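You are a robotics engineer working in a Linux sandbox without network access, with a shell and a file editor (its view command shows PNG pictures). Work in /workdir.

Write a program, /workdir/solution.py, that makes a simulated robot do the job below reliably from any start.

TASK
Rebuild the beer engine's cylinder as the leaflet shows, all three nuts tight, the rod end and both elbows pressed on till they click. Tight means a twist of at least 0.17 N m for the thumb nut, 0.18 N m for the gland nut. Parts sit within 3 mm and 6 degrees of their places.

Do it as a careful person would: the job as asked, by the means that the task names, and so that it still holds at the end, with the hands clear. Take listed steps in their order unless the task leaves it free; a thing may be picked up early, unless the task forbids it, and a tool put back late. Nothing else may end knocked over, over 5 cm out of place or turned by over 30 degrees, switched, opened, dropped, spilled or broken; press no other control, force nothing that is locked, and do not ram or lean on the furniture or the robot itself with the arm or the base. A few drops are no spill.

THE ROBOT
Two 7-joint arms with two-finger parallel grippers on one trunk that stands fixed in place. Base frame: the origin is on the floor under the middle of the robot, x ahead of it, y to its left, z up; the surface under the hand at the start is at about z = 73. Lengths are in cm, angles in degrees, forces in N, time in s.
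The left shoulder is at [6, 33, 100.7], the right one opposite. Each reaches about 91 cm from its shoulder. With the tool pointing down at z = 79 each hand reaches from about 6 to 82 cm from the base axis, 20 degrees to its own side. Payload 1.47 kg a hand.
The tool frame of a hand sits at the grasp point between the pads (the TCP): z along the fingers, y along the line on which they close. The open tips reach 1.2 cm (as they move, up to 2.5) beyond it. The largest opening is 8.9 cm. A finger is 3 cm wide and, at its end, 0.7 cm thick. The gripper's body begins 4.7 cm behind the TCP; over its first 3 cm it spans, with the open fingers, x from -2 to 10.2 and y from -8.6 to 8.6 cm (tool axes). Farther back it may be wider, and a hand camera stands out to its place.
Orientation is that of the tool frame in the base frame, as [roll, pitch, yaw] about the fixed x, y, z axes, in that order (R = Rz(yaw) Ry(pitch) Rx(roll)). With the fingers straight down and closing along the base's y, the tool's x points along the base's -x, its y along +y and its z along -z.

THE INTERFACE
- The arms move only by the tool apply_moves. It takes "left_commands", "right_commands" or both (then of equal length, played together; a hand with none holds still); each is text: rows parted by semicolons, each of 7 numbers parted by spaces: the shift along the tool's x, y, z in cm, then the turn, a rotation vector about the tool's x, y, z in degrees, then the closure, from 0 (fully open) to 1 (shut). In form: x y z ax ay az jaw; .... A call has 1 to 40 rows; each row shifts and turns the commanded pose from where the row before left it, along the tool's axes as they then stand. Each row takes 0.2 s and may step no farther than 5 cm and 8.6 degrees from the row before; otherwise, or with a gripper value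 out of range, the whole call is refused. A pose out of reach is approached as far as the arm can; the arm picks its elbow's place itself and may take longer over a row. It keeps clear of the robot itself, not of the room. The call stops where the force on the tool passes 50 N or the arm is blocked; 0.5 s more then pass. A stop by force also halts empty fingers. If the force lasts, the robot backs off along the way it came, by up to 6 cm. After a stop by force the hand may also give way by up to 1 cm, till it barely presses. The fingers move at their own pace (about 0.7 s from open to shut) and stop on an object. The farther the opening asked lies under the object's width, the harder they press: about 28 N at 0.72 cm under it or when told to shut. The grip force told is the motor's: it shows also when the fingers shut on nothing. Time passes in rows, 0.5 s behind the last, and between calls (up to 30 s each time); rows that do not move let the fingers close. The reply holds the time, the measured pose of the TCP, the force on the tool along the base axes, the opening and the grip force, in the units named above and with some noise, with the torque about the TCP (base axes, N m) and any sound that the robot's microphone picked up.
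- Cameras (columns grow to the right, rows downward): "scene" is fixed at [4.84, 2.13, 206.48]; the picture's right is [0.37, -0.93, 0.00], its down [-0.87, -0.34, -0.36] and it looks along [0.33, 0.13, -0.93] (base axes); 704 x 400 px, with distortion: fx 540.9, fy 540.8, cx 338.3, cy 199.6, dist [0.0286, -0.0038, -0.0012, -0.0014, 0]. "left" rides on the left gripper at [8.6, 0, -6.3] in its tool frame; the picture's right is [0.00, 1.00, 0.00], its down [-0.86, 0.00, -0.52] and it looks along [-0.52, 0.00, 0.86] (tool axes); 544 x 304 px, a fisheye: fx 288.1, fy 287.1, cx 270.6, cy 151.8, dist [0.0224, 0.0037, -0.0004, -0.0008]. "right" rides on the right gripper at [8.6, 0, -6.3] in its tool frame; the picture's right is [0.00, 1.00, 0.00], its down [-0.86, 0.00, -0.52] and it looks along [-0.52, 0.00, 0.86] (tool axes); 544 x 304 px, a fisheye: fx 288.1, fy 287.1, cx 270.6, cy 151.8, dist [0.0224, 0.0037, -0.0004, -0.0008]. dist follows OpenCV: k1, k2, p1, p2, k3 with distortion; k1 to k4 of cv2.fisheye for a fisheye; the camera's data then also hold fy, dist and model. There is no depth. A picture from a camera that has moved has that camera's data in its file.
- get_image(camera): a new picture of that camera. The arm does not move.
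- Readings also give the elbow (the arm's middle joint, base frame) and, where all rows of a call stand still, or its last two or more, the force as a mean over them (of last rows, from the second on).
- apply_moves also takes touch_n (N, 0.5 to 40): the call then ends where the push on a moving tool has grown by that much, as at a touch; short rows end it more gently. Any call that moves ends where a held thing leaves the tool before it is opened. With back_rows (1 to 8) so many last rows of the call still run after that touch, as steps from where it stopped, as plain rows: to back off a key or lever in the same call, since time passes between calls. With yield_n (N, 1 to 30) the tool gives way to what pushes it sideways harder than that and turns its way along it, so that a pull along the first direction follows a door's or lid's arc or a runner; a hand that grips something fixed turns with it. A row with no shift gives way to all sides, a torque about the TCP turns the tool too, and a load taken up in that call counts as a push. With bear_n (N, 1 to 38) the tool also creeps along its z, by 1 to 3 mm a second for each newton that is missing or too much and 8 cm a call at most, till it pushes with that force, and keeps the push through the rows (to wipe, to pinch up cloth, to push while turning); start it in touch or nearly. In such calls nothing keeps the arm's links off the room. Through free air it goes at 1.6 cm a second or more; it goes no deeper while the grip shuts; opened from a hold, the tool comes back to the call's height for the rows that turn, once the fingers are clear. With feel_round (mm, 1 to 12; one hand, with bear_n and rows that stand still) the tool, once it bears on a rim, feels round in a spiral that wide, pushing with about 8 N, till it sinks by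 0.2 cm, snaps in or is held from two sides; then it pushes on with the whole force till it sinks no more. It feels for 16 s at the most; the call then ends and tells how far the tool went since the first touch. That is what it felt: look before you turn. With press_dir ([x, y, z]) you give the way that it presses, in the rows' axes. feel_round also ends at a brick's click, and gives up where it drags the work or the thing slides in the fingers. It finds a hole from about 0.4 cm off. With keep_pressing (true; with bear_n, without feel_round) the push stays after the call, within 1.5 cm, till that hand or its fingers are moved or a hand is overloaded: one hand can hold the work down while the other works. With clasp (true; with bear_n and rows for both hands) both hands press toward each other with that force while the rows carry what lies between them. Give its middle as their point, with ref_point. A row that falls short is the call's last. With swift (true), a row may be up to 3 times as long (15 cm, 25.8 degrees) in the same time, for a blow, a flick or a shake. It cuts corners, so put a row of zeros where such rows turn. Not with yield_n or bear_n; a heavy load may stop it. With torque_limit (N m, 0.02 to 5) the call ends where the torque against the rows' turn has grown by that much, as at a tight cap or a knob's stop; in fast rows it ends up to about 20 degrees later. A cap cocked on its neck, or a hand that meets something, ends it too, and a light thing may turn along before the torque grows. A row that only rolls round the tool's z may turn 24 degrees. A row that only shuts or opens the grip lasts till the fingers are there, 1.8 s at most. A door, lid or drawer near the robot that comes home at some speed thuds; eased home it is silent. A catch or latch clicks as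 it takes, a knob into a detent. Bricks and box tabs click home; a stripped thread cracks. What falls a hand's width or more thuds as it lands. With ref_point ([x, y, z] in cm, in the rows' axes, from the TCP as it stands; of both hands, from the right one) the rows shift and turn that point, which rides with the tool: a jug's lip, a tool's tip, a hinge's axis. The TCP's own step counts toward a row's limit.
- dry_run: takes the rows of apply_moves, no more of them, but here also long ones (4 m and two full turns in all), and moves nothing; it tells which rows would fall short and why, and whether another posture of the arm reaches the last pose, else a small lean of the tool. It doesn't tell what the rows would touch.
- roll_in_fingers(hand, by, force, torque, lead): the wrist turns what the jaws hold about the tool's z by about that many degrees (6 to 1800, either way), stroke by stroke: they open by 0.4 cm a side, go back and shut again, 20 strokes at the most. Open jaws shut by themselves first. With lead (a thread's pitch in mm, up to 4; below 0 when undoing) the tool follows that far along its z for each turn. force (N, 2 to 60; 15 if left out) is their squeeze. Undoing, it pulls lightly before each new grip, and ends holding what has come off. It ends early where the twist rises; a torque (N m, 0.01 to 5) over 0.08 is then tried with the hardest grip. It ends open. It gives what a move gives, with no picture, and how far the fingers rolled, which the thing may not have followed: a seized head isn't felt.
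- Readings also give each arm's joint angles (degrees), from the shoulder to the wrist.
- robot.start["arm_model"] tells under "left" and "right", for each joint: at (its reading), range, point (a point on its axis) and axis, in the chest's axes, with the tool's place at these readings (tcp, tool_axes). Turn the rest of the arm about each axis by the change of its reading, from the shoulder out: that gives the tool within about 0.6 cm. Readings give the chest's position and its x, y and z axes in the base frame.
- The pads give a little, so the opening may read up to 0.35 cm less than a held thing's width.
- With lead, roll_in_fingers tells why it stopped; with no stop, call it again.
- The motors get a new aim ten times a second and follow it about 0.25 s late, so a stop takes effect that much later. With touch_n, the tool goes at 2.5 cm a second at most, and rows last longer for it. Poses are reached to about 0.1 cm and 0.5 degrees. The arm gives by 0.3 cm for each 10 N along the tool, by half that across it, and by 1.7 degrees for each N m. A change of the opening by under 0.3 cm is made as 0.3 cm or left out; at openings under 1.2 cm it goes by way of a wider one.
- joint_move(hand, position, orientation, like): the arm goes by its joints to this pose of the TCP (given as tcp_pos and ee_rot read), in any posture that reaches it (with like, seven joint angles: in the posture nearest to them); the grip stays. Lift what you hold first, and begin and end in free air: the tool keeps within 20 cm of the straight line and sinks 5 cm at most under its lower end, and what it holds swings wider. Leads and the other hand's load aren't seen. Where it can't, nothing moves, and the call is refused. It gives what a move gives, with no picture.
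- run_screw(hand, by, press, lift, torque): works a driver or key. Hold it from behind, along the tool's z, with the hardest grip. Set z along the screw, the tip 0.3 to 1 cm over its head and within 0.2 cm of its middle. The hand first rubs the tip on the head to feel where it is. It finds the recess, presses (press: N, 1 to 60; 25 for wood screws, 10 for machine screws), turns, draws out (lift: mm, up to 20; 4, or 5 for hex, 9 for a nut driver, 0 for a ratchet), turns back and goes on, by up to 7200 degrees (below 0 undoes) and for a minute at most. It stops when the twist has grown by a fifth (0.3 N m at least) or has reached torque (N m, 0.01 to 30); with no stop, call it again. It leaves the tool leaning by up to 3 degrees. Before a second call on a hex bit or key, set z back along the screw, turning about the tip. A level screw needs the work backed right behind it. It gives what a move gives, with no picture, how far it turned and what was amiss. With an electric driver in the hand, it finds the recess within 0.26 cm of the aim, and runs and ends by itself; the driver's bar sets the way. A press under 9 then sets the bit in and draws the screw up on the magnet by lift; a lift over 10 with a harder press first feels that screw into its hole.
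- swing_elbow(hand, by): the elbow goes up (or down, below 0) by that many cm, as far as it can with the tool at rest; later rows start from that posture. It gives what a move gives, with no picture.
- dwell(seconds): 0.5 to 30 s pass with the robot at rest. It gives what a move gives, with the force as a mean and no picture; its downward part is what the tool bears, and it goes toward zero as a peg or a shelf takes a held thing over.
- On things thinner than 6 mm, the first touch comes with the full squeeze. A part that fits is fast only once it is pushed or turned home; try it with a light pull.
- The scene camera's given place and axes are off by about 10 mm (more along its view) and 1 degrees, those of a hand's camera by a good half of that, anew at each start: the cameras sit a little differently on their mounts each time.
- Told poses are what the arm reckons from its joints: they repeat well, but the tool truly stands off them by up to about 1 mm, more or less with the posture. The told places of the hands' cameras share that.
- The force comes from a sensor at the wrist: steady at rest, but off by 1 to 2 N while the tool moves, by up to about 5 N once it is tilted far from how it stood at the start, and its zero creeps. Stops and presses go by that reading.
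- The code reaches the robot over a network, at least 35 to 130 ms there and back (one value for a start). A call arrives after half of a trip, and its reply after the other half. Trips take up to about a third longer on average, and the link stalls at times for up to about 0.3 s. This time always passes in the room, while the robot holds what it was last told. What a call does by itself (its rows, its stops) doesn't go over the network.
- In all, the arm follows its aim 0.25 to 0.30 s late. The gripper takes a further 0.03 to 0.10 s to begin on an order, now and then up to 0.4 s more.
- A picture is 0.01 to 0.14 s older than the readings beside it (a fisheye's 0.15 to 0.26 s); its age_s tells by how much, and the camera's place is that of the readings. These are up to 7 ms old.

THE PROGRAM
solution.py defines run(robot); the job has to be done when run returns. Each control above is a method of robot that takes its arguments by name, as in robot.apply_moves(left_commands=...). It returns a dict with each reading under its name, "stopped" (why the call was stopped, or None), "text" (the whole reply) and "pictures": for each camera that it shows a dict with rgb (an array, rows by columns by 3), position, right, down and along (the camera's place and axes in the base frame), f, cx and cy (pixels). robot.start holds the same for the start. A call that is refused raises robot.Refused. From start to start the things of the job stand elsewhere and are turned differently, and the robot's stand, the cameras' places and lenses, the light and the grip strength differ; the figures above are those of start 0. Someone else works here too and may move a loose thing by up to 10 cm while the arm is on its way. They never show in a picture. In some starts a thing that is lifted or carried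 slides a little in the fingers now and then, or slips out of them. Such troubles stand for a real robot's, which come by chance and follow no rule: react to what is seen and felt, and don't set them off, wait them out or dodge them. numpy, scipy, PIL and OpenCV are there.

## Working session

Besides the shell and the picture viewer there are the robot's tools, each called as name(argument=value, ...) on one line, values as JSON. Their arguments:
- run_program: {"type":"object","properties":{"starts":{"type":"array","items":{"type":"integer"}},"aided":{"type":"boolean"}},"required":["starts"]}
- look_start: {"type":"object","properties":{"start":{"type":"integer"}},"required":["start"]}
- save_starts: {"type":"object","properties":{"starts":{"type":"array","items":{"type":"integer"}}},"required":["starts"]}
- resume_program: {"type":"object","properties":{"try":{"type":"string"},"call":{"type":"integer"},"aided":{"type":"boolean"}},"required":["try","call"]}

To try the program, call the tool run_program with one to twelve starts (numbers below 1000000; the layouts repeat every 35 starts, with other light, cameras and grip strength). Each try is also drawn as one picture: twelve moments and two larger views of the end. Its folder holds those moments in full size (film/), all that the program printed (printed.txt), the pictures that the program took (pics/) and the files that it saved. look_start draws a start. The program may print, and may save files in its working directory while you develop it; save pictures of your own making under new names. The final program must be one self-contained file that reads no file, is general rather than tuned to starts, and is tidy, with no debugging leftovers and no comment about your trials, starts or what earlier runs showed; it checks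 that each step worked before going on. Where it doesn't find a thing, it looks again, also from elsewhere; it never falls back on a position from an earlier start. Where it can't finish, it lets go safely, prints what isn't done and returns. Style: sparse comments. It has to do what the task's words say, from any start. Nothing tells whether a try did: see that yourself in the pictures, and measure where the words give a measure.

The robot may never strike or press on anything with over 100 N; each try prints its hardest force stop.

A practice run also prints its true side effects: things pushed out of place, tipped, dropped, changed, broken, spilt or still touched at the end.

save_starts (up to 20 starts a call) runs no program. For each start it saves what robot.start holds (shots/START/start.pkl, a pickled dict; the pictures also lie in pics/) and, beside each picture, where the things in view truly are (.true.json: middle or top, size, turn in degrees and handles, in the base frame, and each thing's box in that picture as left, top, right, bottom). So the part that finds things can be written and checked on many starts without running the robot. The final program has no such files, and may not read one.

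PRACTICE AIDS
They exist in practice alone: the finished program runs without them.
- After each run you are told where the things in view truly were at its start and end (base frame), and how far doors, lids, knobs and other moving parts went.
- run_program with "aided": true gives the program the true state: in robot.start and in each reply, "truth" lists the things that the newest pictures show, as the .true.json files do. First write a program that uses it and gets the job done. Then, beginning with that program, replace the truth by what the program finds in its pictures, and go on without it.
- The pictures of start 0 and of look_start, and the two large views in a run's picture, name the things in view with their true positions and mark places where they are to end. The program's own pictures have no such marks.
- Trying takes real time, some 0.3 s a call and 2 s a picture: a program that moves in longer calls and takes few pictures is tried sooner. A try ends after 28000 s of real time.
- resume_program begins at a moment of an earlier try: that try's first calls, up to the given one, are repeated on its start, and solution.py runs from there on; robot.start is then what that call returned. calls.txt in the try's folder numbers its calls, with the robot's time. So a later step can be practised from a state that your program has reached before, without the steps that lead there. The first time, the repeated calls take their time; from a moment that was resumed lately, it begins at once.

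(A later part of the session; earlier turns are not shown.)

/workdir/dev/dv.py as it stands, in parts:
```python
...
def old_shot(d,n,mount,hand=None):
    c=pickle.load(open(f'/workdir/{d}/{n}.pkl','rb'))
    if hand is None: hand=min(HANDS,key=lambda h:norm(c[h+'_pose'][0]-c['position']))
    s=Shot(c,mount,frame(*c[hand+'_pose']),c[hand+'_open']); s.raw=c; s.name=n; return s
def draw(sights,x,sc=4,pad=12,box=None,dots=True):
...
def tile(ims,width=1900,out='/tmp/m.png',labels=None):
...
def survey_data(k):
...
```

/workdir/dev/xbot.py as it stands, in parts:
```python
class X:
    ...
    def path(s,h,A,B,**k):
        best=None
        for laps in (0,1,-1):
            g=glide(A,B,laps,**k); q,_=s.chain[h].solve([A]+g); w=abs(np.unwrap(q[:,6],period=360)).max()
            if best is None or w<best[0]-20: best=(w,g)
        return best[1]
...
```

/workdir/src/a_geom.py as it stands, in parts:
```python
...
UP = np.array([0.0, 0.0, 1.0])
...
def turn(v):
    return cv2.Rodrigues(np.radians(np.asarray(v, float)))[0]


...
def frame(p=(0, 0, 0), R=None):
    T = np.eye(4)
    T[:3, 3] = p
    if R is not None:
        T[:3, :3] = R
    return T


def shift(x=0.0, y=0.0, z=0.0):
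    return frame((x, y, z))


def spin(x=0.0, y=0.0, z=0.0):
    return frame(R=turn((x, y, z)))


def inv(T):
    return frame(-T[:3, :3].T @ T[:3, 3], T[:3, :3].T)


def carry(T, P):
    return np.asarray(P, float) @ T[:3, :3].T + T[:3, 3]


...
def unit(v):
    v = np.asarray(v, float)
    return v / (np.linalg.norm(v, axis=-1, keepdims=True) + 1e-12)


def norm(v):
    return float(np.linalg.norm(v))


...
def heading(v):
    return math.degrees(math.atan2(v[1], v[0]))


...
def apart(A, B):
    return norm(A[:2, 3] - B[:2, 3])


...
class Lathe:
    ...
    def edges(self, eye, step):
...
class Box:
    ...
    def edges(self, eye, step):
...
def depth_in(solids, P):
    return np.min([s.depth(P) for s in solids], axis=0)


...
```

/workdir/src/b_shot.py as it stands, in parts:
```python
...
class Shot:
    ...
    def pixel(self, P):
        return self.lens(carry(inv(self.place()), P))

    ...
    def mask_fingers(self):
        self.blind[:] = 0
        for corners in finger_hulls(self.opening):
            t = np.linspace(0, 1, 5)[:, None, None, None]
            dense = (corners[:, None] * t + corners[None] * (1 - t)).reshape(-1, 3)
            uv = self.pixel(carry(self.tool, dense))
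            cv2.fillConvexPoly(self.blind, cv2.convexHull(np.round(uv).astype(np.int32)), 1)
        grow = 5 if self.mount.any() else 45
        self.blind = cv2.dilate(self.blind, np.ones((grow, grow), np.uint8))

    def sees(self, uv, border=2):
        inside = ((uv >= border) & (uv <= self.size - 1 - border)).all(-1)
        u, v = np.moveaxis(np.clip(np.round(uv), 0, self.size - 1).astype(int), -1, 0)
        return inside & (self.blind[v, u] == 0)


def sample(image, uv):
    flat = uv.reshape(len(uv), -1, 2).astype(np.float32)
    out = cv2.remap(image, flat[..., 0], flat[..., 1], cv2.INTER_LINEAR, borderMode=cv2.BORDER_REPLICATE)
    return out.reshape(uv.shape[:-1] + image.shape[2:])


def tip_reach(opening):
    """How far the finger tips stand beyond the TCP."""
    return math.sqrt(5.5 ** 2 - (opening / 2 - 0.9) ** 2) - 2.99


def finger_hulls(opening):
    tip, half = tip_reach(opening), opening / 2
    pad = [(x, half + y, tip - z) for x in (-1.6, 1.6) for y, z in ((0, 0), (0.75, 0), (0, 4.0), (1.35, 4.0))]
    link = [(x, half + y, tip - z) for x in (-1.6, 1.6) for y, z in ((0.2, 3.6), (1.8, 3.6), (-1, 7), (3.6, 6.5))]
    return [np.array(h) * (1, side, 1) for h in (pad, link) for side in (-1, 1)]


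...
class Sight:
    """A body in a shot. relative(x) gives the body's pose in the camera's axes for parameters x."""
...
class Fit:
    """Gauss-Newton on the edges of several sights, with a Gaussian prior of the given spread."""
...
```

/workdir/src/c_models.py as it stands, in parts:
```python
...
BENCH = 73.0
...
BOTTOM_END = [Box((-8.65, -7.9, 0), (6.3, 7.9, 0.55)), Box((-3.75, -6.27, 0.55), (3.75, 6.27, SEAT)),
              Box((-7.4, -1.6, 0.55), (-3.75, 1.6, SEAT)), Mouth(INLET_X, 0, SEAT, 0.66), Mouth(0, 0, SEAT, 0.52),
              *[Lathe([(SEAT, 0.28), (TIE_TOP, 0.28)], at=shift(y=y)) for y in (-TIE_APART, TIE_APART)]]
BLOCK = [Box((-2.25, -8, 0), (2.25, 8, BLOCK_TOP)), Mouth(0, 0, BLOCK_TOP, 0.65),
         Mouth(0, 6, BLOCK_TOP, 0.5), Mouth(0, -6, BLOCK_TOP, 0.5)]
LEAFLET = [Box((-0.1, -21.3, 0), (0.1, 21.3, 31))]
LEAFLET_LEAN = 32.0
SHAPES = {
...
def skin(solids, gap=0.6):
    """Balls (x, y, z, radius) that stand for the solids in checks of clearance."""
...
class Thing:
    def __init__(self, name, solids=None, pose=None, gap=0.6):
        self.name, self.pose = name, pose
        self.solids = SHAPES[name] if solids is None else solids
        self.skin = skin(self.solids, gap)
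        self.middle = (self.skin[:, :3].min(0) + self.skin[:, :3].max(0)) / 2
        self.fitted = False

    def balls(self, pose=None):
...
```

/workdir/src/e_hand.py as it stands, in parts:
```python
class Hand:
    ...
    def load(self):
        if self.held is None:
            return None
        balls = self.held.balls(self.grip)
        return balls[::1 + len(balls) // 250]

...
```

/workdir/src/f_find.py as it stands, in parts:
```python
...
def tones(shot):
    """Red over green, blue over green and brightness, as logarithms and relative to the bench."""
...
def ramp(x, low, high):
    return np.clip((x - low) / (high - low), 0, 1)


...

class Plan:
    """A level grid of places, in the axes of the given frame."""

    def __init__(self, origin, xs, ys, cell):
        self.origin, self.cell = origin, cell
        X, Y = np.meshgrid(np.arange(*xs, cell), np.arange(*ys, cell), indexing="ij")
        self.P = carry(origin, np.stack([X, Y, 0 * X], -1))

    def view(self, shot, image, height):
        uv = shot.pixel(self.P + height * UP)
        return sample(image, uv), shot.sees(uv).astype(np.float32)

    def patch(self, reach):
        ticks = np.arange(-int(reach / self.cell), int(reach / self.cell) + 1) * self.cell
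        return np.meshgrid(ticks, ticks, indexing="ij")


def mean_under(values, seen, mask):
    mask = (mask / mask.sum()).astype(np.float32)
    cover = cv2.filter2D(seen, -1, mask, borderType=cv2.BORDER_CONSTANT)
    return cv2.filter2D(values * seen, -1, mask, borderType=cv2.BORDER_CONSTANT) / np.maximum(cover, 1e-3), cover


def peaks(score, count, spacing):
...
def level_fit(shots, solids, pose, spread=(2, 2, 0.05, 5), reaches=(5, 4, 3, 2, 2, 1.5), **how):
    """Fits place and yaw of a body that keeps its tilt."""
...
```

View /tmp/m.png

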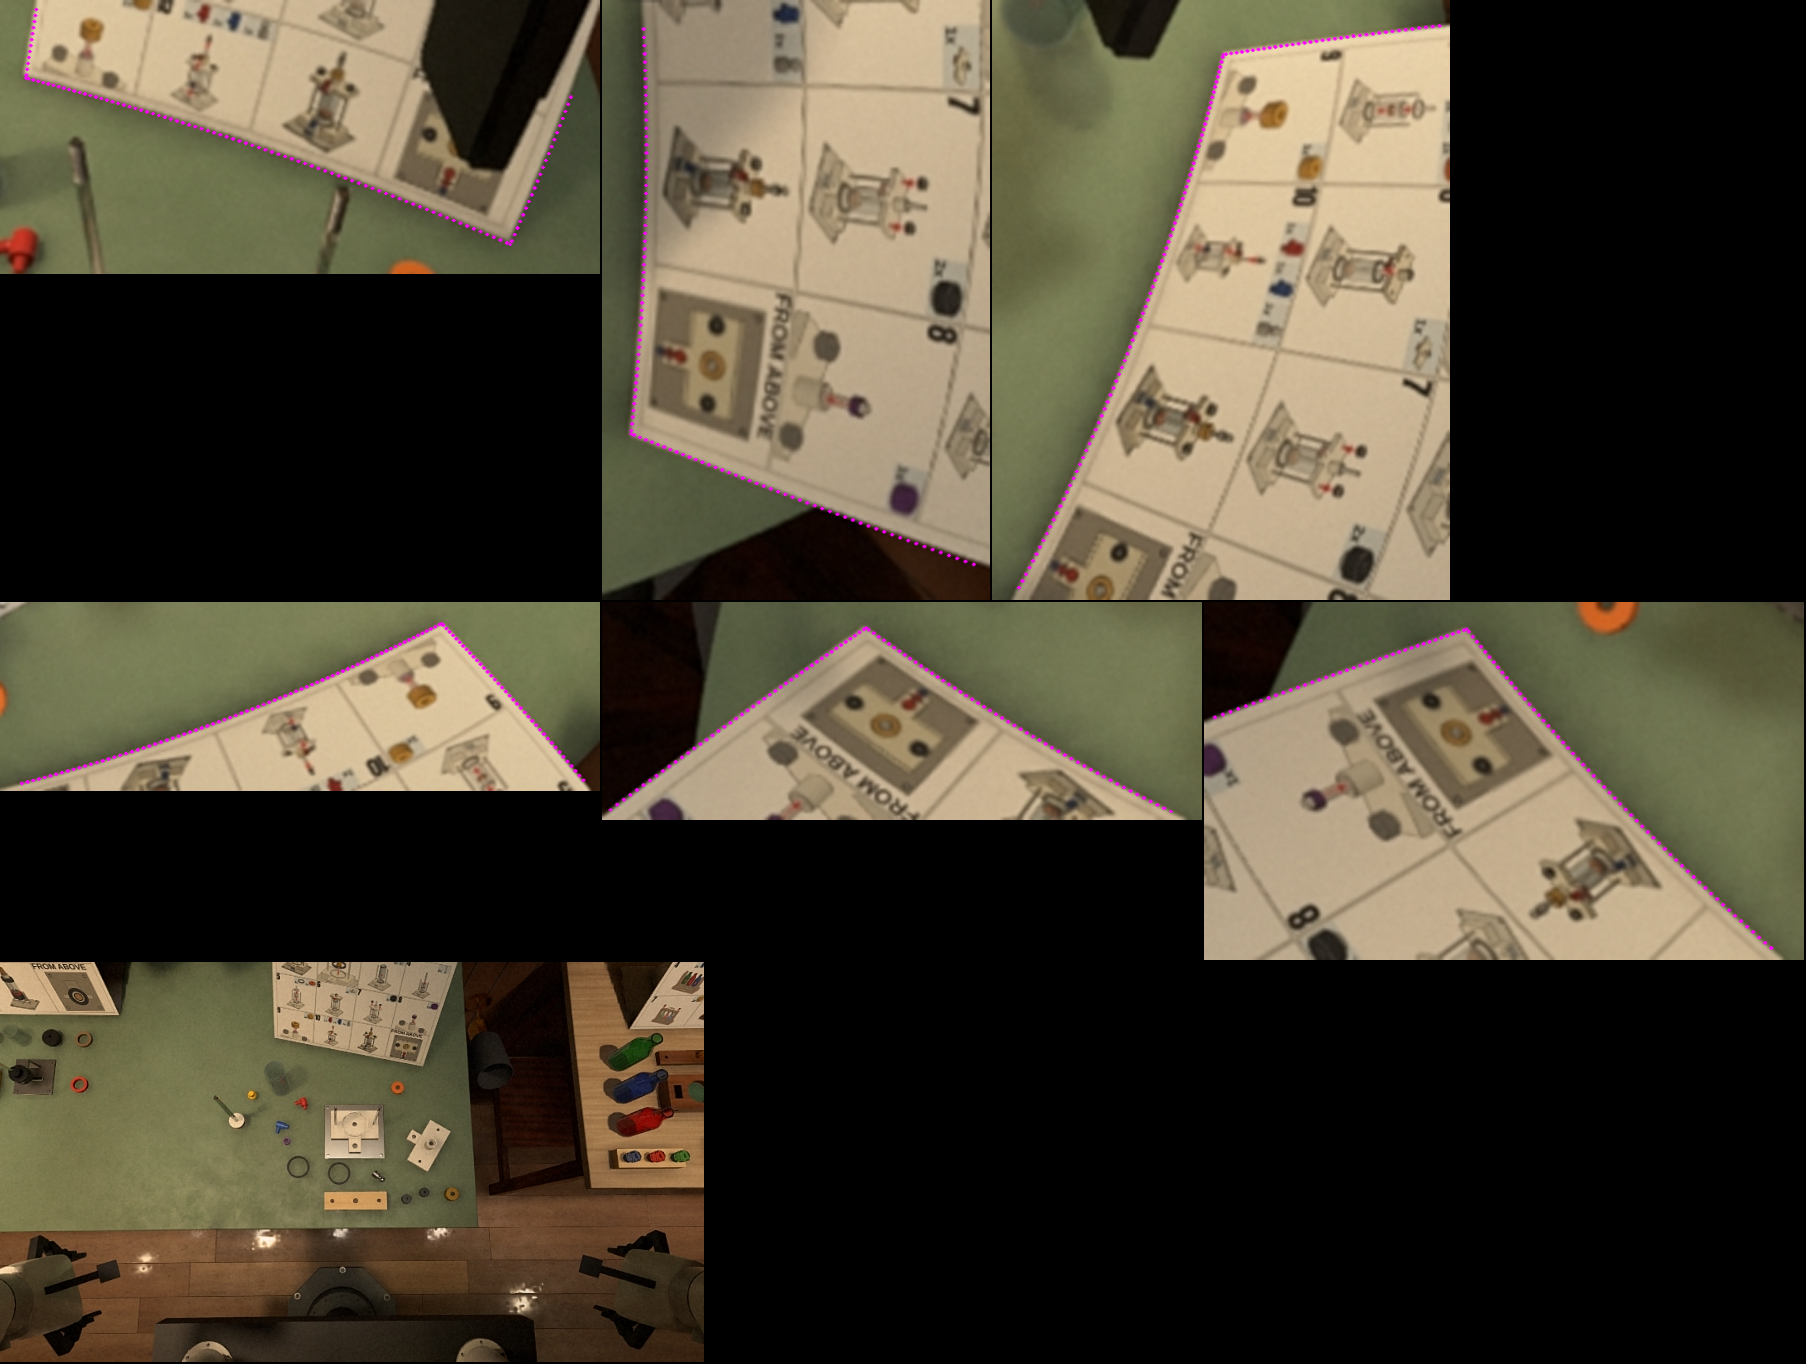

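```bash
cd /workdir; python3 - <<'E'
s=open('src/c_models.py').read()
s=s.replace("LEAFLET = [Box((-0.1, -21.3, 0), (0.1, 21.3, 31))]\nLEAFLET_LEAN = 32.0","LEAFLET = [Box((0, -21.15, 0), (0.05, 21.15, 30))]\nLEAFLET_LEAN = 28.4")
s=s.replace("""        self.fitted = False
""","""        self.round = name not in ("top end", "inlet elbow", "outlet elbow")
        self.fitted = False
""")
open('src/c_models.py','w').write(s)
s=open('src/f_find.py').read()
s+='''

def spot_leaflet(shots, base):
    """The leaflet is the wide white sheet that stands behind the bottom end."""
    plan = Plan(base, (0, 55), (-60, 50), 0.6)
    values, seen = plan.blend(shots, "white", 0.3, 90)
    X, Y = plan.patch(30)
    guesses = []
    for yaw in range(-30, 31, 3):
        x, y, _ = np.moveaxis(carry(spin(z=-yaw), np.stack([X, Y, 0 * X], -1)), -1, 0)
        sheet = (x > 0.3) & (x < 3) & (abs(y) < 21)
        before = (x > -3) & (x < -0.6) & (abs(y) < 21)
        beside = (abs(x) < 2.5) & (abs(y) > 23.5) & (abs(y) < 28)
        score = sum(w * mean_under(values, seen, m)[0] for w, m in ((1, sheet), (-1, before), (-0.5, beside)))
        top, i, j = peaks(score, 1, 1)[0]
        guesses.append((top, frame(plan.P[i, j], base[:3, :3]) @ spin(z=yaw) @ spin(y=LEAFLET_LEAN)))
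    return level_fit(shots, LEAFLET, max(guesses, key=lambda g: g[0])[1], (2, 2, 0.05, 3), (14, 10, 8, 6, 4, 3, 2))


def rests(thing):
    """The ways in which a part can lie on the bench."""
    if thing.name.endswith("elbow"):
        turns = [spin(y=90) @ spin(z=side * 102) for side in (1, -1)]
    elif thing.name == "rod end":
        turns = [spin(y=97)]
    else:
        turns = [np.eye(4)]
    poses = []
    for T in turns:
        balls, middle = thing.balls(T), carry(T, thing.middle)
        T = shift(-middle[0], -middle[1], -(balls[:, 2] - balls[:, 3]).min()) @ T
        poses += [spin(z=yaw) @ T for yaw in range(0, 360, 360 if thing.round and abs(T[2, 2]) > 0.9 else 15)]
    return poses


def free_fit(shots, thing, pose, spread=(0.3, 0.1, 3, 10), reaches=(4, 3, 2, 2, 1.5), screens=()):
    """Fits a part's pose; spread is that of its place, height, tilt and heading."""
    middle = carry(pose, thing.middle)

    def posed(x):
        return frame(middle + x[:3], turn(x[3:])) @ frame(-middle) @ pose

    sights = [Sight(s, thing.solids, lambda x, back=inv(s.place()): back @ posed(x), screens, thing.name == "barrel")
              for s in shots]
    place, height, tilt, head = spread
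    upright = thing.round and abs(pose[2, 2]) > 0.9
    fit = Fit(sights, np.zeros(6), (place, place, height, tilt, tilt, 0 if upright else head), reaches)
    fit.pose = posed(fit.x)
    return fit


def best_views(shots, P, count):
    """The nearest shots that show the points."""
    shots = [s for s in shots if s.sees(s.pixel(P)).mean() > 0.85]
    return sorted(shots, key=lambda s: norm(s.place()[:3, 3] - P.mean(0)))[:count]


def sightings(shots, plan, allowed, thing, count):
    """The likeliest poses of a part, as (merit, pose): first by its colour and outline, then by its edges."""
    colour, heights = LOOKS[thing.name]
    maps = [plan.blend(shots, colour, h) for h in heights]
    values, seen = np.mean([v for v, _ in maps], 0), np.min([w for _, w in maps], 0)
    X, Y = plan.patch(9 if thing.name == "top end" else 4.5)
    poses, scores = rests(thing), []
    for T in poses:
        depth = depth_in(thing.solids, carry(inv(T), np.stack([X, Y, 0 * X + heights[0] - 0.15], -1)))
        if thing.name == "barrel":
            depth = np.hypot(X, Y) - 2.5
        inside, cover = mean_under(values, seen, depth < 0)
        scores.append((inside - mean_under(values, seen, (depth > 0.35) & (depth < 1.0))[0]) * (cover > 0.6) * allowed)
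    scores, found = np.array(scores), []
    for top, i, j in peaks(scores.max(0), count, int(1.5 / plan.cell)):
        if top < 0.08 or (found and top < 0.4 * first):
            break
        first = first if found else top
        ways = []
        near = scores[:, max(i - 3, 0):i + 4, max(j - 3, 0):j + 4]
        for k in np.argsort(-near.max((1, 2)))[:4]:
            di, dj = np.unravel_index(near[k].argmax(), near[k].shape)
            pose = frame(plan.P[max(i - 3, 0) + di, max(j - 3, 0) + dj], plan.origin[:3, :3]) @ poses[k]
            views = best_views(shots, thing.balls(pose)[::7, :3] * (1, 1, 0) + (0, 0, BENCH + heights[0]), 5)
            if views:
                small = thing.skin[:, 2].max() < 4
                fit = free_fit(views, thing, pose, (0.4, 0.2, 6, 12) if small else (0.5, 0.03, 0.3, 6), (5, 4, 3, 2, 2, 1.5))
                ways.append((fit.share * math.sqrt(top), fit.pose, fit.share, top))
        found += sorted(ways, key=lambda w: -w[0])[:1]
    return found
'''
s=s.replace('''class Plan:
    """A level grid of places, in the axes of the given frame."""

    def __init__(self, origin, xs, ys, cell):
        self.origin, self.cell = origin, cell
''','''def tint(t, colour):
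    """Near 1 where the tones are those of the colour."""
    u, v, g = np.moveaxis(t, -1, 0)
    plain = ramp(u + v, 0.08, 0.2) * ramp(-abs(u - 0.1), -0.2, -0.12) * ramp(-v, -0.45, -0.33)
    return {
        "purple": lambda: ramp(u, 0.08, 0.25) * ramp(v, 0.22, 0.42),
        "blue": lambda: ramp(v - u, 0.2, 0.6) * ramp(-u, -0.08, 0.03),
        "red": lambda: ramp(u, 0.2, 0.55) * ramp(v + 0.18 * u, -0.08, 0.04) * ramp(-v, -0.35, -0.2),
        "orange": lambda: ramp(u, 0.12, 0.3) * ramp(-v - 0.1 * u, -0.02, 0.08) * ramp(u + v, -0.1, 0.05),
        "yellow": lambda: ramp(-v, 0.1, 0.35) * ramp(-v - u, -0.05, 0.1),
        "brass": lambda: np.maximum(tint(t, "yellow"), 0.8 * tint(t, "white")),
        "white": lambda: plain * ramp(g, -0.45, -0.05),
        "black": lambda: plain * ramp(-g, 0, 0.4),
        "steel": lambda: plain,
        "glass": lambda: ramp(-g, -0.1, 0.5) * ramp(v - u, -0.02, 0.08) * ramp(-v, -0.35, -0.2),
        "bench": lambda: ramp(-u, -0.1, -0.05) * ramp(-abs(v), -0.2, -0.1) * ramp(g, -1.6, -1.2),
    }[colour]()


LOOKS = {
    "top end": ("white", [1.3]), "piston": ("white", [2.2]), "barrel": ("glass", [2, 5, 8]),
    "inlet elbow": ("blue", [0.9]), "outlet elbow": ("red", [0.9]), "rod seal": ("purple", [0.8]),
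    "piston flap": ("orange", [0.7]), "barrel seal": ("black", [0.5]), "thumb nut": ("black", [1.3]),
    "gland nut": ("brass", [1.8]), "inlet valve": ("yellow", [1.7]), "rod end": ("steel", [0.9]),
}


class Plan:
    """A level grid of places, in the axes of the given frame."""

    def __init__(self, origin, xs, ys, cell):
        self.origin, self.cell = origin, cell
''')
s=s.replace('''    def patch(self, reach):''','''    def blend(self, shots, colour, height, farthest=70):
        """How much of the colour the shots agree on at that height, and where they see anything."""
        total, weights = 0, 0
        for s in shots:
            values, seen = self.view(s, tint(tones(s), colour), height)
            far = np.linalg.norm(self.P - s.place()[:3, 3], axis=-1)
            weight = seen * (far < farthest) * (30 / np.maximum(far, 25)) ** 3
            total, weights = total + values * weight, weights + weight
        return (total / (weights + 1e-6)).astype(np.float32), (weights > 0).astype(np.float32)

    def patch(self, reach):''')
open('src/f_find.py','w').write(s)
s=open('src/b_shot.py').read()
s=s.replace('''        for corners in finger_hulls(self.opening):
            t = np.linspace(0, 1, 5)[:, None, None, None]
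            dense = (corners[:, None] * t + corners[None] * (1 - t)).reshape(-1, 3)
            uv = self.pixel(carry(self.tool, dense))
            cv2.fillConvexPoly(self.blind, cv2.convexHull(np.round(uv).astype(np.int32)), 1)
        grow = 5 if self.mount.any() else 45
        self.blind = cv2.dilate(self.blind, np.ones((grow, grow), np.uint8))
''','''        for corners in finger_hulls(self.opening):
            t = np.linspace(0, 1, 5)[:, None, None, None]
            dense = (corners[:, None] * t + corners[None] * (1 - t)).reshape(-1, 3)
            uv = self.pixel(carry(self.tool, dense))
            cv2.fillConvexPoly(self.blind, cv2.convexHull(np.round(uv).astype(np.int32)), 1)
        grow = 5 if self.mount.any() else 45
        self.blind = cv2.dilate(self.blind, np.ones((grow, grow), np.uint8))

    def mask_sheet(self, pose, low, high):
        """Leaves out what an upright rectangle (in the yz plane of pose) covers."""
        Y, Z = np.meshgrid(np.linspace(low[0], high[0], 16), np.linspace(low[1], high[1], 12))
        uv = self.pixel(carry(pose, np.stack([0 * Y, Y, Z], -1)))
        for quad in np.stack([uv[:-1, :-1], uv[1:, :-1], uv[1:, 1:], uv[:-1, 1:]], 2).reshape(-1, 4, 2):
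            if np.ptp(quad, axis=0).max() < 200:
                cv2.fillConvexPoly(self.blind, np.round(quad).astype(np.int32), 1)
''')
open('src/b_shot.py','w').write(s)
E
cat > dev/t9.py <<'E'
import sys; sys.path.insert(0,'dev')
from dv import *
for k in map(int,sys.argv[1:]):
    shots,base,truth,sc=survey_data(k); t0=time.time()
    lf=spot_leaflet(shots,base); t=[t for t in truth if 'cylinder leaflet' in t['name']][0]
    print(k,'leaflet',(carry(lf.pose,(0,0,0))+9.5*unit(lf.pose[:3,0]*(1,1,0))-t['centre'])[:2].round(1),round(lf.share,2))
    for s in shots: s.mask_sheet(lf.pose,(-21.6,-0.3),(21.6,30.5))
    plan=Plan(base,(-27,30),(-33,52),0.2)
    L=carry(inv(base),plan.P)
    allowed=~((abs(L[...,0]+1)<6)&(abs(L[...,1])<6.5))&~((abs(L[...,0]+20)<2.8)&(abs(L[...,1])<8.5))
    for name in LOOKS:
        th=Thing(name); T=[np.array(t['centre']) for t in truth if t['name'].endswith(name)]
        f=sightings(shots,plan,allowed,th,4)
        out=''
        for m,pose,share,top in f:
            c=carry(pose,th.middle); e=min(norm((c-p)[:2]) for p in T)
            w=min(truth,key=lambda t:norm((c-t['centre'])[:2])); 
            out+=f' [{"OK %.2f"%e if e<1 else w["name"][:9] if norm((c-w["centre"])[:2])<3 else "-"} s{share:.2f} t{top:.2f}]'
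        print(f'  {name:13s}',out)
    print('  time',round(time.time()-t0,1))
E
time python3 dev/t9.py 35 38 41
```

```text
35 leaflet [-0.1  0. ] 0.62
  top end        [OK 0.07 s0.62 t0.76] [top end s0.50 t0.68] [OK 0.87 s0.28 t0.52] [top end s0.21 t0.51]
  piston         [OK 0.13 s0.83 t0.90] [- s0.16 t0.46] [- s0.18 t0.41] [- s0.12 t0.41]
  barrel         [OK 0.21 s0.50 t0.23] [OK 0.24 s0.51 t0.19] [OK 0.19 s0.41 t0.18] [thumb nut s0.07 t0.16]
  inlet elbow    [OK 0.27 s0.67 t0.92] [inlet elb s0.43 t0.65] [inlet elb s0.36 t0.47]
  outlet elbow   [OK 0.26 s0.70 t0.89] [outlet el s0.52 t0.67] [OK 0.75 s0.50 t0.61] [- s0.26 t0.43]
  rod seal       [OK 0.12 s0.75 t0.86]
  piston flap    [OK 0.11 s0.91 t0.97] [- s0.11 t0.42] [- s0.13 t0.40]
  barrel seal    [OK 0.09 s0.72 t0.72] [OK 0.08 s0.90 t0.69]
  thumb nut      [OK 0.17 s0.83 t0.84] [OK 0.11 s0.59 t0.78] [- s0.24 t0.44] [- s0.21 t0.35]
  gland nut      [OK 0.20 s0.73 t0.76] [piston s0.28 t0.61] [inlet val s0.35 t0.59] [- s0.37 t0.45]
  inlet valve    [OK 0.16 s0.81 t0.91] [gland nut s0.37 t0.50]
  rod end        [OK 0.12 s0.61 t0.63] [- s0.42 t0.62] [thumb nut s0.24 t0.61] [thumb nut s0.31 t0.60]
  time 10.1
38 leaflet [-0.  -0.1] 0.85
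  top end        [OK 0.02 s0.76 t0.85] [top end s0.65 t0.73] [top end s0.34 t0.55] [top end s0.34 t0.55]
  piston         [OK 0.05 s0.83 t0.81] [- s0.13 t0.43] [- s0.10 t0.43] [- s0.14 t0.42]
  barrel         [OK 0.14 s0.45 t0.31] [OK 0.33 s0.42 t0.26] [OK 0.13 s0.45 t0.25] [- s0.07 t0.17]
  inlet elbow    [OK 0.03 s0.87 t0.94] [inlet elb s0.63 t0.60] [inlet elb s0.46 t0.58]
  outlet elbow   [outlet el s0.51 t0.81] [OK 0.61 s0.49 t0.69] [- s0.32 t0.58] [- s0.26 t0.49]
  rod seal       [OK 0.07 s0.73 t0.87]
  piston flap    [OK 0.09 s0.81 t0.92]
  barrel seal    [OK 0.07 s0.77 t0.61] [OK 0.04 s0.70 t0.49]
  thumb nut      [OK 0.06 s0.82 t0.81] [OK 0.08 s0.81 t0.81] [rod end s0.40 t0.38] [- s0.31 t0.37]
  gland nut      [OK 0.09 s0.82 t0.81] [piston s0.31 t0.56] [- s0.42 t0.47] [- s0.21 t0.36]
  inlet valve    [OK 0.10 s0.68 t0.73] [gland nut s0.31 t0.48] [gland nut s0.33 t0.42] [gland nut s0.37 t0.32]
  rod end        [- s0.48 t0.63] [thumb nut s0.35 t0.63] [thumb nut s0.25 t0.61] [OK 0.07 s0.64 t0.59]
  time 10.2
41 leaflet [-0.   0.1] 0.82
  top end        [OK 0.12 s0.76 t0.81] [top end s0.67 t0.69] [top end s0.34 t0.53] [top end s0.33 t0.50]
  piston         [OK 0.18 s0.67 t0.87] [gland nut s0.11 t0.43] [- s0.07 t0.42]
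  barrel         [OK 0.30 s0.33 t0.19] [cylinder  s0.12 t0.15] [OK 0.20 s0.38 t0.15]
  inlet elbow    [OK 0.07 s0.82 t0.91] [inlet elb s0.59 t0.62] [OK 0.91 s0.44 t0.49]
  outlet elbow   [OK 0.09 s0.86 t0.89] [outlet el s0.67 t0.68] [OK 0.86 s0.48 t0.61]
  rod seal       [OK 0.15 s0.77 t0.91]
  piston flap    [OK 0.08 s0.80 t0.55] [- s0.18 t0.52] [- s0.21 t0.43] [- s0.10 t0.41]
  barrel seal    [OK 0.10 s0.79 t0.45] [OK 0.11 s0.71 t0.43]
  thumb nut      [OK 0.07 s0.79 t0.78] [OK 0.07 s0.82 t0.62] [rod end s0.43 t0.36] [- s0.21 t0.32]
  gland nut      [piston s0.29 t0.56] [OK 0.10 s0.79 t0.54] [- s0.45 t0.39]
  inlet valve    [OK 0.07 s0.61 t0.71]
  rod end        [thumb nut s0.34 t0.60] [thumb nut s0.30 t0.58]
  time 9.5
real	0m30.101s
user	0m30.406s
sys	0m0.164s
```

```bash
cd /workdir; python3 - <<'E'
s=open('src/f_find.py').read()
i=s.index('def best_views')
s=s[:i]+'''def best_views(shots, P, count):
    """The nearest shots that show the points."""
    shots = [s for s in shots if s.sees(s.pixel(P)).mean() > 0.85]
    return sorted(shots, key=lambda s: norm(s.place()[:3, 3] - P.mean(0)))[:count]


def colour_match(shots, thing, pose):
    P = carry(pose, thing.core)
    shares = []
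    for s in shots:
        uv = s.pixel(P)
        uv = uv[s.sees(uv)]
        if len(uv):
            shares.append(tint(sample(tones(s), uv[:, None]), LOOKS[thing.name][0]).mean())
    return float(np.mean(shares)) if shares else 0.0


def shaken_fit(shots, thing, pose, spread, tries, enough=0.72, **how):
    """The best of several fits that begin a little apart."""
    chance, best = np.random.default_rng(1), None
    place, height, tilt, head = spread
    for k in range(tries):
        start = pose if k < tries / 2 else best.pose
        middle = carry(start, thing.middle)
        d = chance.normal(0, 1, 6) * (place, place, height, tilt, tilt, head) * (0 if k == 0 else 1.3 if k < tries / 2 else 0.6)
        fit = free_fit(shots, thing, frame(middle + d[:3], turn(d[3:])) @ frame(-middle) @ start, spread, **how)
        fit.merit = fit.share * math.sqrt(0.1 + colour_match(shots, thing, fit.pose))
        if best is None or fit.merit > best.merit:
            best = fit
        if best.share > enough:
            break
    return best


def overlap(thing, pose, others):
    """How much of the part would lie inside the others."""
    P = carry(pose, thing.core)
    inside = np.zeros(len(P), bool)
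    for other in others:
        if other.pose is not None and norm(other.centre - P.mean(0)) < 22:
            inside |= depth_in(other.solids, carry(inv(other.pose), P)) < 0.25
    return inside.mean()


def sighting(shots, plan, allowed, thing, others):
    """The best fit of a part anywhere on the plan: first by its colour and outline, then by its edges."""
    colour, heights = LOOKS[thing.name]
    maps = [plan.blend(shots, colour, h) for h in heights]
    values, seen = np.mean([v for v, _ in maps], 0), np.min([w for _, w in maps], 0)
    X, Y = plan.patch(9 if thing.name == "top end" else 4.5)
    poses, scores = rests(thing), []
    for T in poses:
        depth = depth_in(thing.solids, carry(inv(T), np.stack([X, Y, 0 * X + heights[0] - 0.15], -1)))
        if thing.name == "barrel":
            depth = np.hypot(X, Y) - 2.5
        inside, cover = mean_under(values, seen, depth < 0)
        scores.append((inside - mean_under(values, seen, (depth > 0.35) & (depth < 1.0))[0]) * (cover > 0.6) * allowed)
    scores, fits, spots = np.array(scores), [], []
    spread = (0.4, 0.25, 7, 12) if thing.skin[:, 2].max() < 4 else (0.5, 0.03, 0.3, 6)
    for top, i, j in peaks(scores.max(0), 25, int(1.5 / plan.cell)):
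        if top < 0.06 or len(spots) > 4 or (spots and top < 0.55 * spots[0]):
            break
        i0, j0 = max(i - 3, 0), max(j - 3, 0)
        near = scores[:, i0:i + 4, j0:j + 4]
        for rank, k in enumerate(np.argsort(-near.max((1, 2)))[:4]):
            di, dj = np.unravel_index(near[k].argmax(), near[k].shape)
            pose = frame(plan.P[i0 + di, j0 + dj], plan.origin[:3, :3]) @ poses[k]
            views = best_views(shots, carry(pose, thing.core) * (1, 1, 0) + (BENCH + heights[0]) * UP, 5)
            if not views or overlap(thing, pose, others) > 0.45:
                break
            fit = shaken_fit(views, thing, pose, spread, 1, reaches=(5, 4, 3, 2, 2, 1.5))
            if overlap(thing, fit.pose, others) < 0.45:
                fits.append((fit, views))
                spots += [top] * (rank == 0)
        if fits and max(f.share for f, _ in fits) > 0.72:
            break
    if not fits:
        return None
    fit, views = max(fits, key=lambda f: f[0].merit)
    return fit if fit.share > 0.65 else shaken_fit(views, thing, fit.pose, spread, 14, 0.65)


def bench_top(shots, plan):
    """Which places of the plan lie on the bench."""
    values, seen = plan.blend(shots, "bench", 0, 90)
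    green = cv2.morphologyEx((values > 0.6).astype(np.uint8), cv2.MORPH_OPEN, np.ones((15, 15), np.uint8))
    _, labels, stats, _ = cv2.connectedComponentsWithStats(green)
    hull = cv2.convexHull(cv2.findNonZero((labels == 1 + stats[1:, cv2.CC_STAT_AREA].argmax()).astype(np.uint8)))
    return cv2.fillConvexPoly(np.zeros_like(green), hull, 1)
'''
open('src/f_find.py','w').write(s)
s=open('src/c_models.py').read()
s=s.replace("""        self.round = name""","""        spots = np.random.default_rng(0).uniform(self.skin[:, :3].min(0), self.skin[:, :3].max(0), (6000, 3))
        self.core = spots[depth_in(self.solids, spots) < -0.1][:80]
        self.round = name""")
open('src/c_models.py','w').write(s)
E
cat > dev/t9.py <<'E'
import sys; sys.path.insert(0,'dev')
from dv import *
ims=[];labs=[]
for k in map(int,sys.argv[1:]):
    shots,base,truth,sc=survey_data(k); t0=time.time()
    lf=spot_leaflet(shots,base); t=[t for t in truth if 'cylinder leaflet' in t['name']][0]
    out=f"{k} lf {norm((carry(lf.pose,(0,0,0))+9.5*unit(lf.pose[:3,0]*(1,1,0))-t['centre'])[:2]):.1f} {lf.share:.2f}"
    for s in shots: s.mask_sheet(lf.pose,(-21.6,-0.3),(21.6,30.5))
    bl=level_fit(shots,BLOCK,base@shift(-20),(1,1,0.05,3)); B=inv(base)@bl.pose
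    out+=f' blk {B[0,3]:.2f} {B[1,3]:.2f} {heading(B[:3,0]):.1f} {bl.share:.2f} |'
    plan=Plan(base,(-34,32),(-40,54),0.2)
    top=bench_top(shots,plan); allowed=cv2.dilate(top,np.ones((11,11),np.uint8))
    others=[Thing('bottom end',BOTTOM_END,base),Thing('block',BLOCK,bl.pose)]
    for name in LOOKS:
      for n in range(2 if name in('barrel seal','thumb nut') else 1):
        th=Thing(name); T=[np.array(t['centre']) for t in truth if t['name'].endswith(name)]
        f=sighting(shots,plan,allowed,th,others)
        if f is None: out+=f' {name}:NONE'; continue
        th.pose=f.pose; others.append(th)
        e=min(norm(th.centre-p) for p in T)
        out+=f' {"".join(w[:2] for w in name.split())}:{f.share*100:.0f}/{f.merit*100:.0f}'+(f'!{e:.1f}' if e>0.35 else '')
        if e>0.35 or (f.share<0.55 and name!='barrel'):
            for s in best_views(shots,carry(f.pose,th.core),2):
                ims.append(draw([Sight(s,th.solids,lambda x:inv(s.place())@f.pose,clear=name=='barrel')],None,sc=230));labs.append(f'{k} {name}')
    print(out,'t',round(time.time()-t0))
if ims: tile(ims,labels=labs)
E
time python3 dev/t9.py 35 36 37 38 39 40 41 42 43 44 45 46 47
```

```text
35 lf 0.1 0.62 blk -20.16 0.12 -0.2 0.66 | toen:58/59 pi:83/77 ba:51/37 inel:67/70 ouel:70/73 rose:75/78 pifl:91/95 base:79/78 base:89/87 thnu:82/84 thnu:63/59 glnu:72/74 inva:82/86 roen:64/58 t 16
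36 lf 0.1 0.75 blk -20.03 0.01 -0.2 0.86 | toen:69/71 pi:68/65 ba:25/19 inel:77/80 ouel:84/88 rose:66/66 pifl:87/91 base:73/54 base:70/43 thnu:82/80 thnu:86/87 glnu:81/81 inva:70/73 roen:65/59 t 13
37 lf 0.2 0.82 blk -19.98 -0.03 0.1 0.95 | toen:77/78 pi:82/71 ba:51/40 inel:78/82 ouel:76/80 rose:84/87 pifl:83/87 base:76/72 base:74/61 thnu:86/89 thnu:87/85 glnu:90/83 inva:72/75 roen:63/58 t 10
38 lf 0.1 0.85 blk -19.96 -0.04 0.1 0.93 | toen:76/78 pi:83/75 ba:46/36 inel:87/91 ouel:52/52!1.2 rose:73/73 pifl:85/89 base:77/72 base:68/49 thnu:82/78 thnu:83/81 glnu:80/83 inva:74/78 roen:64/52 t 13
39 lf 0.1 0.85 blk -19.91 0.07 -0.1 0.92 | toen:74/76 pi:80/73 ba:56/41 inel:82/86 ouel:82/84 rose:76/80 pifl:86/67 base:74/56!0.5 base:70/49 thnu:82/80 thnu:80/78 glnu:89/78 inva:75/79 roen:66/60 t 11
40 lf 0.2 0.71 blk -19.86 -0.04 0.1 0.82 | toen:61/63 pi:75/69 ba:35/28 inel:66/69 ouel:84/88 rose:66/68 pifl:73/77 base:83/82 base:71/64 thnu:79/76 thnu:83/80 glnu:75/78 inva:77/81 roen:55/50 t 15
41 lf 0.1 0.82 blk -19.93 0.14 -0.2 0.84 | toen:76/76 pi:67/61 ba:37/24 inel:83/87 ouel:87/90 rose:79/82 pifl:82/71 base:79/68 base:71/50 thnu:77/76 thnu:84/75 glnu:82/76 inva:66/60 roen:69/58 t 11
42 lf 0.1 0.78 blk -19.94 0.09 -0.2 0.86 | toen:70/73 pi:67/62 ba:36/23 inel:80/84 ouel:74/76 rose:76/79 pifl:74/49 base:84/67 base:74/47!0.4 thnu:80/81 thnu:87/81 glnu:87/87 inva:68/55 roen:67/56 t 12
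43 lf 0.3 0.83 blk -20.02 -0.05 0.2 0.87 | toen:73/76 pi:79/70 ba:44/34 inel:70/73 ouel:81/84 rose:65/66 pifl:86/79 base:76/70 base:72/55 thnu:90/85 thnu:89/83 glnu:83/86 inva:82/71 roen:61/53 t 11
44 lf 0.1 0.71 blk -19.93 0.23 -0.5 0.75 | toen:63/61 pi:51/47 ba:34/27 inel:65/65!0.5 ouel:79/83 rose:68/72 pifl:73/69 base:71/62 base:67/58 thnu:78/74 thnu:68/61 glnu:73/75 inva:54/43!0.4 roen:67/55!0.5 t 14
45 lf 0.3 0.63 blk -19.84 0.16 -0.5 0.74 | toen:70/69 pi:58/54 ba:28/21 inel:62/65 ouel:57/60 rose:66/67!0.4 pifl:66/63 base:60/42 base:58/25!0.4 thnu:75/69 thnu:65/66 glnu:67/69 inva:63/58 roen:60/54 t 16
46 lf 0.3 0.68 blk -19.98 0.27 -0.6 0.76 | toen:54/56 pi:64/59 ba:33/23 inel:65/66 ouel:61/64!0.5 rose:62/58!0.6 pifl:66/48 base:71/58 base:73/57!0.4 thnu:78/75 thnu:66/60!0.5 glnu:70/64 inva:61/47 roen:56/45!0.5 t 16
47 lf 56.3 0.50 blk -19.97 0.06 -0.1 0.98 | toen:82/83 pi:83/76 ba:18/13!32.5 inel:85/89 ouel:90/94 rose:85/89 pifl:93/97 base:81/72 base:76/59 thnu:89/88 thnu:92/88 glnu:90/94 inva:81/82 roen:74/66 t 8
real	2m47.544s
user	2m48.791s
sys	0m0.928s
```

View /tmp/m.png

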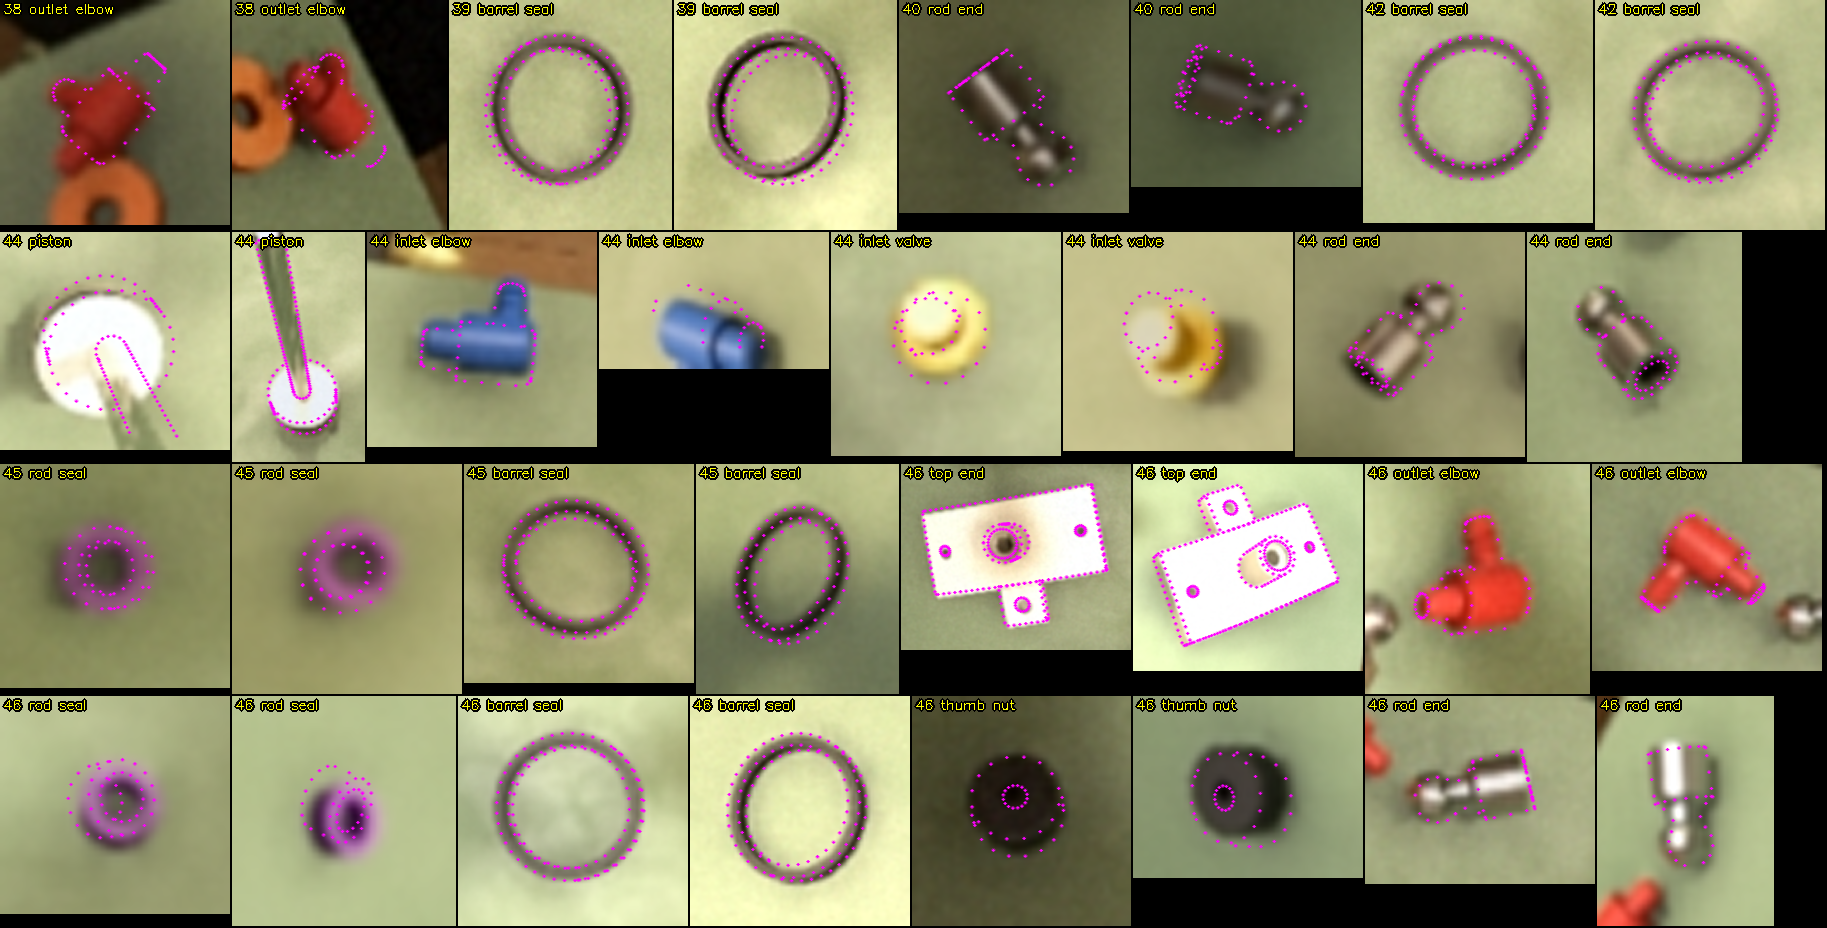

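```bash
cd /workdir; cat > dev/t10.py <<'E'
import sys; sys.path.insert(0,'dev')
from dv import *
M=pickle.load(open('/tmp/M0.pkl','rb')); print(M)
shots,base,truth,sc=survey_data(47)
ims=[]
def pads(w):
    tip=tip_reach(w); return [Box((-1.5,w/2,tip-3.8),(1.5,w/2+0.7,tip)),Box((-1.5,-w/2-0.7,tip-3.8),(1.5,-w/2,tip))]
def show(s,box,sc=5):
    s.smooth=s.smooth; g=s.rgb.copy(); s.rgb=(255*(g/255.)**0.55).astype(np.uint8)
    ims.append(draw([Sight(s,pads(s.opening),lambda x:inv(s.place())@s.tool,masked=False)],None,sc=sc,box=box)); s.rgb=g
s=shots[6]; show(s,(60,190,200,304)); show(s,(340,190,480,304))
s=old_shot('runs/005_start0','grip_0_1',M['left'] if isinstance(M,dict) else M,'left') if 0 else None
for n in sorted(os.listdir('runs/005_start0')):
    if n.endswith('.pkl'):
        s=old_shot('runs/005_start0',n[:-4],np.zeros(6))
        if s.opening<8.5: print(n,s.opening)
ims.append(sc[0].rgb[...,::-1].copy())
tile(ims)
E
python3 dev/t10.py
```

```text
{'left': array([-0.393,  0.206, -0.519, -0.239, -0.154, -0.062]), 'right': array([ 0.66, -0.3 , -0.91,  0.03, -0.24, -0.54])}
```

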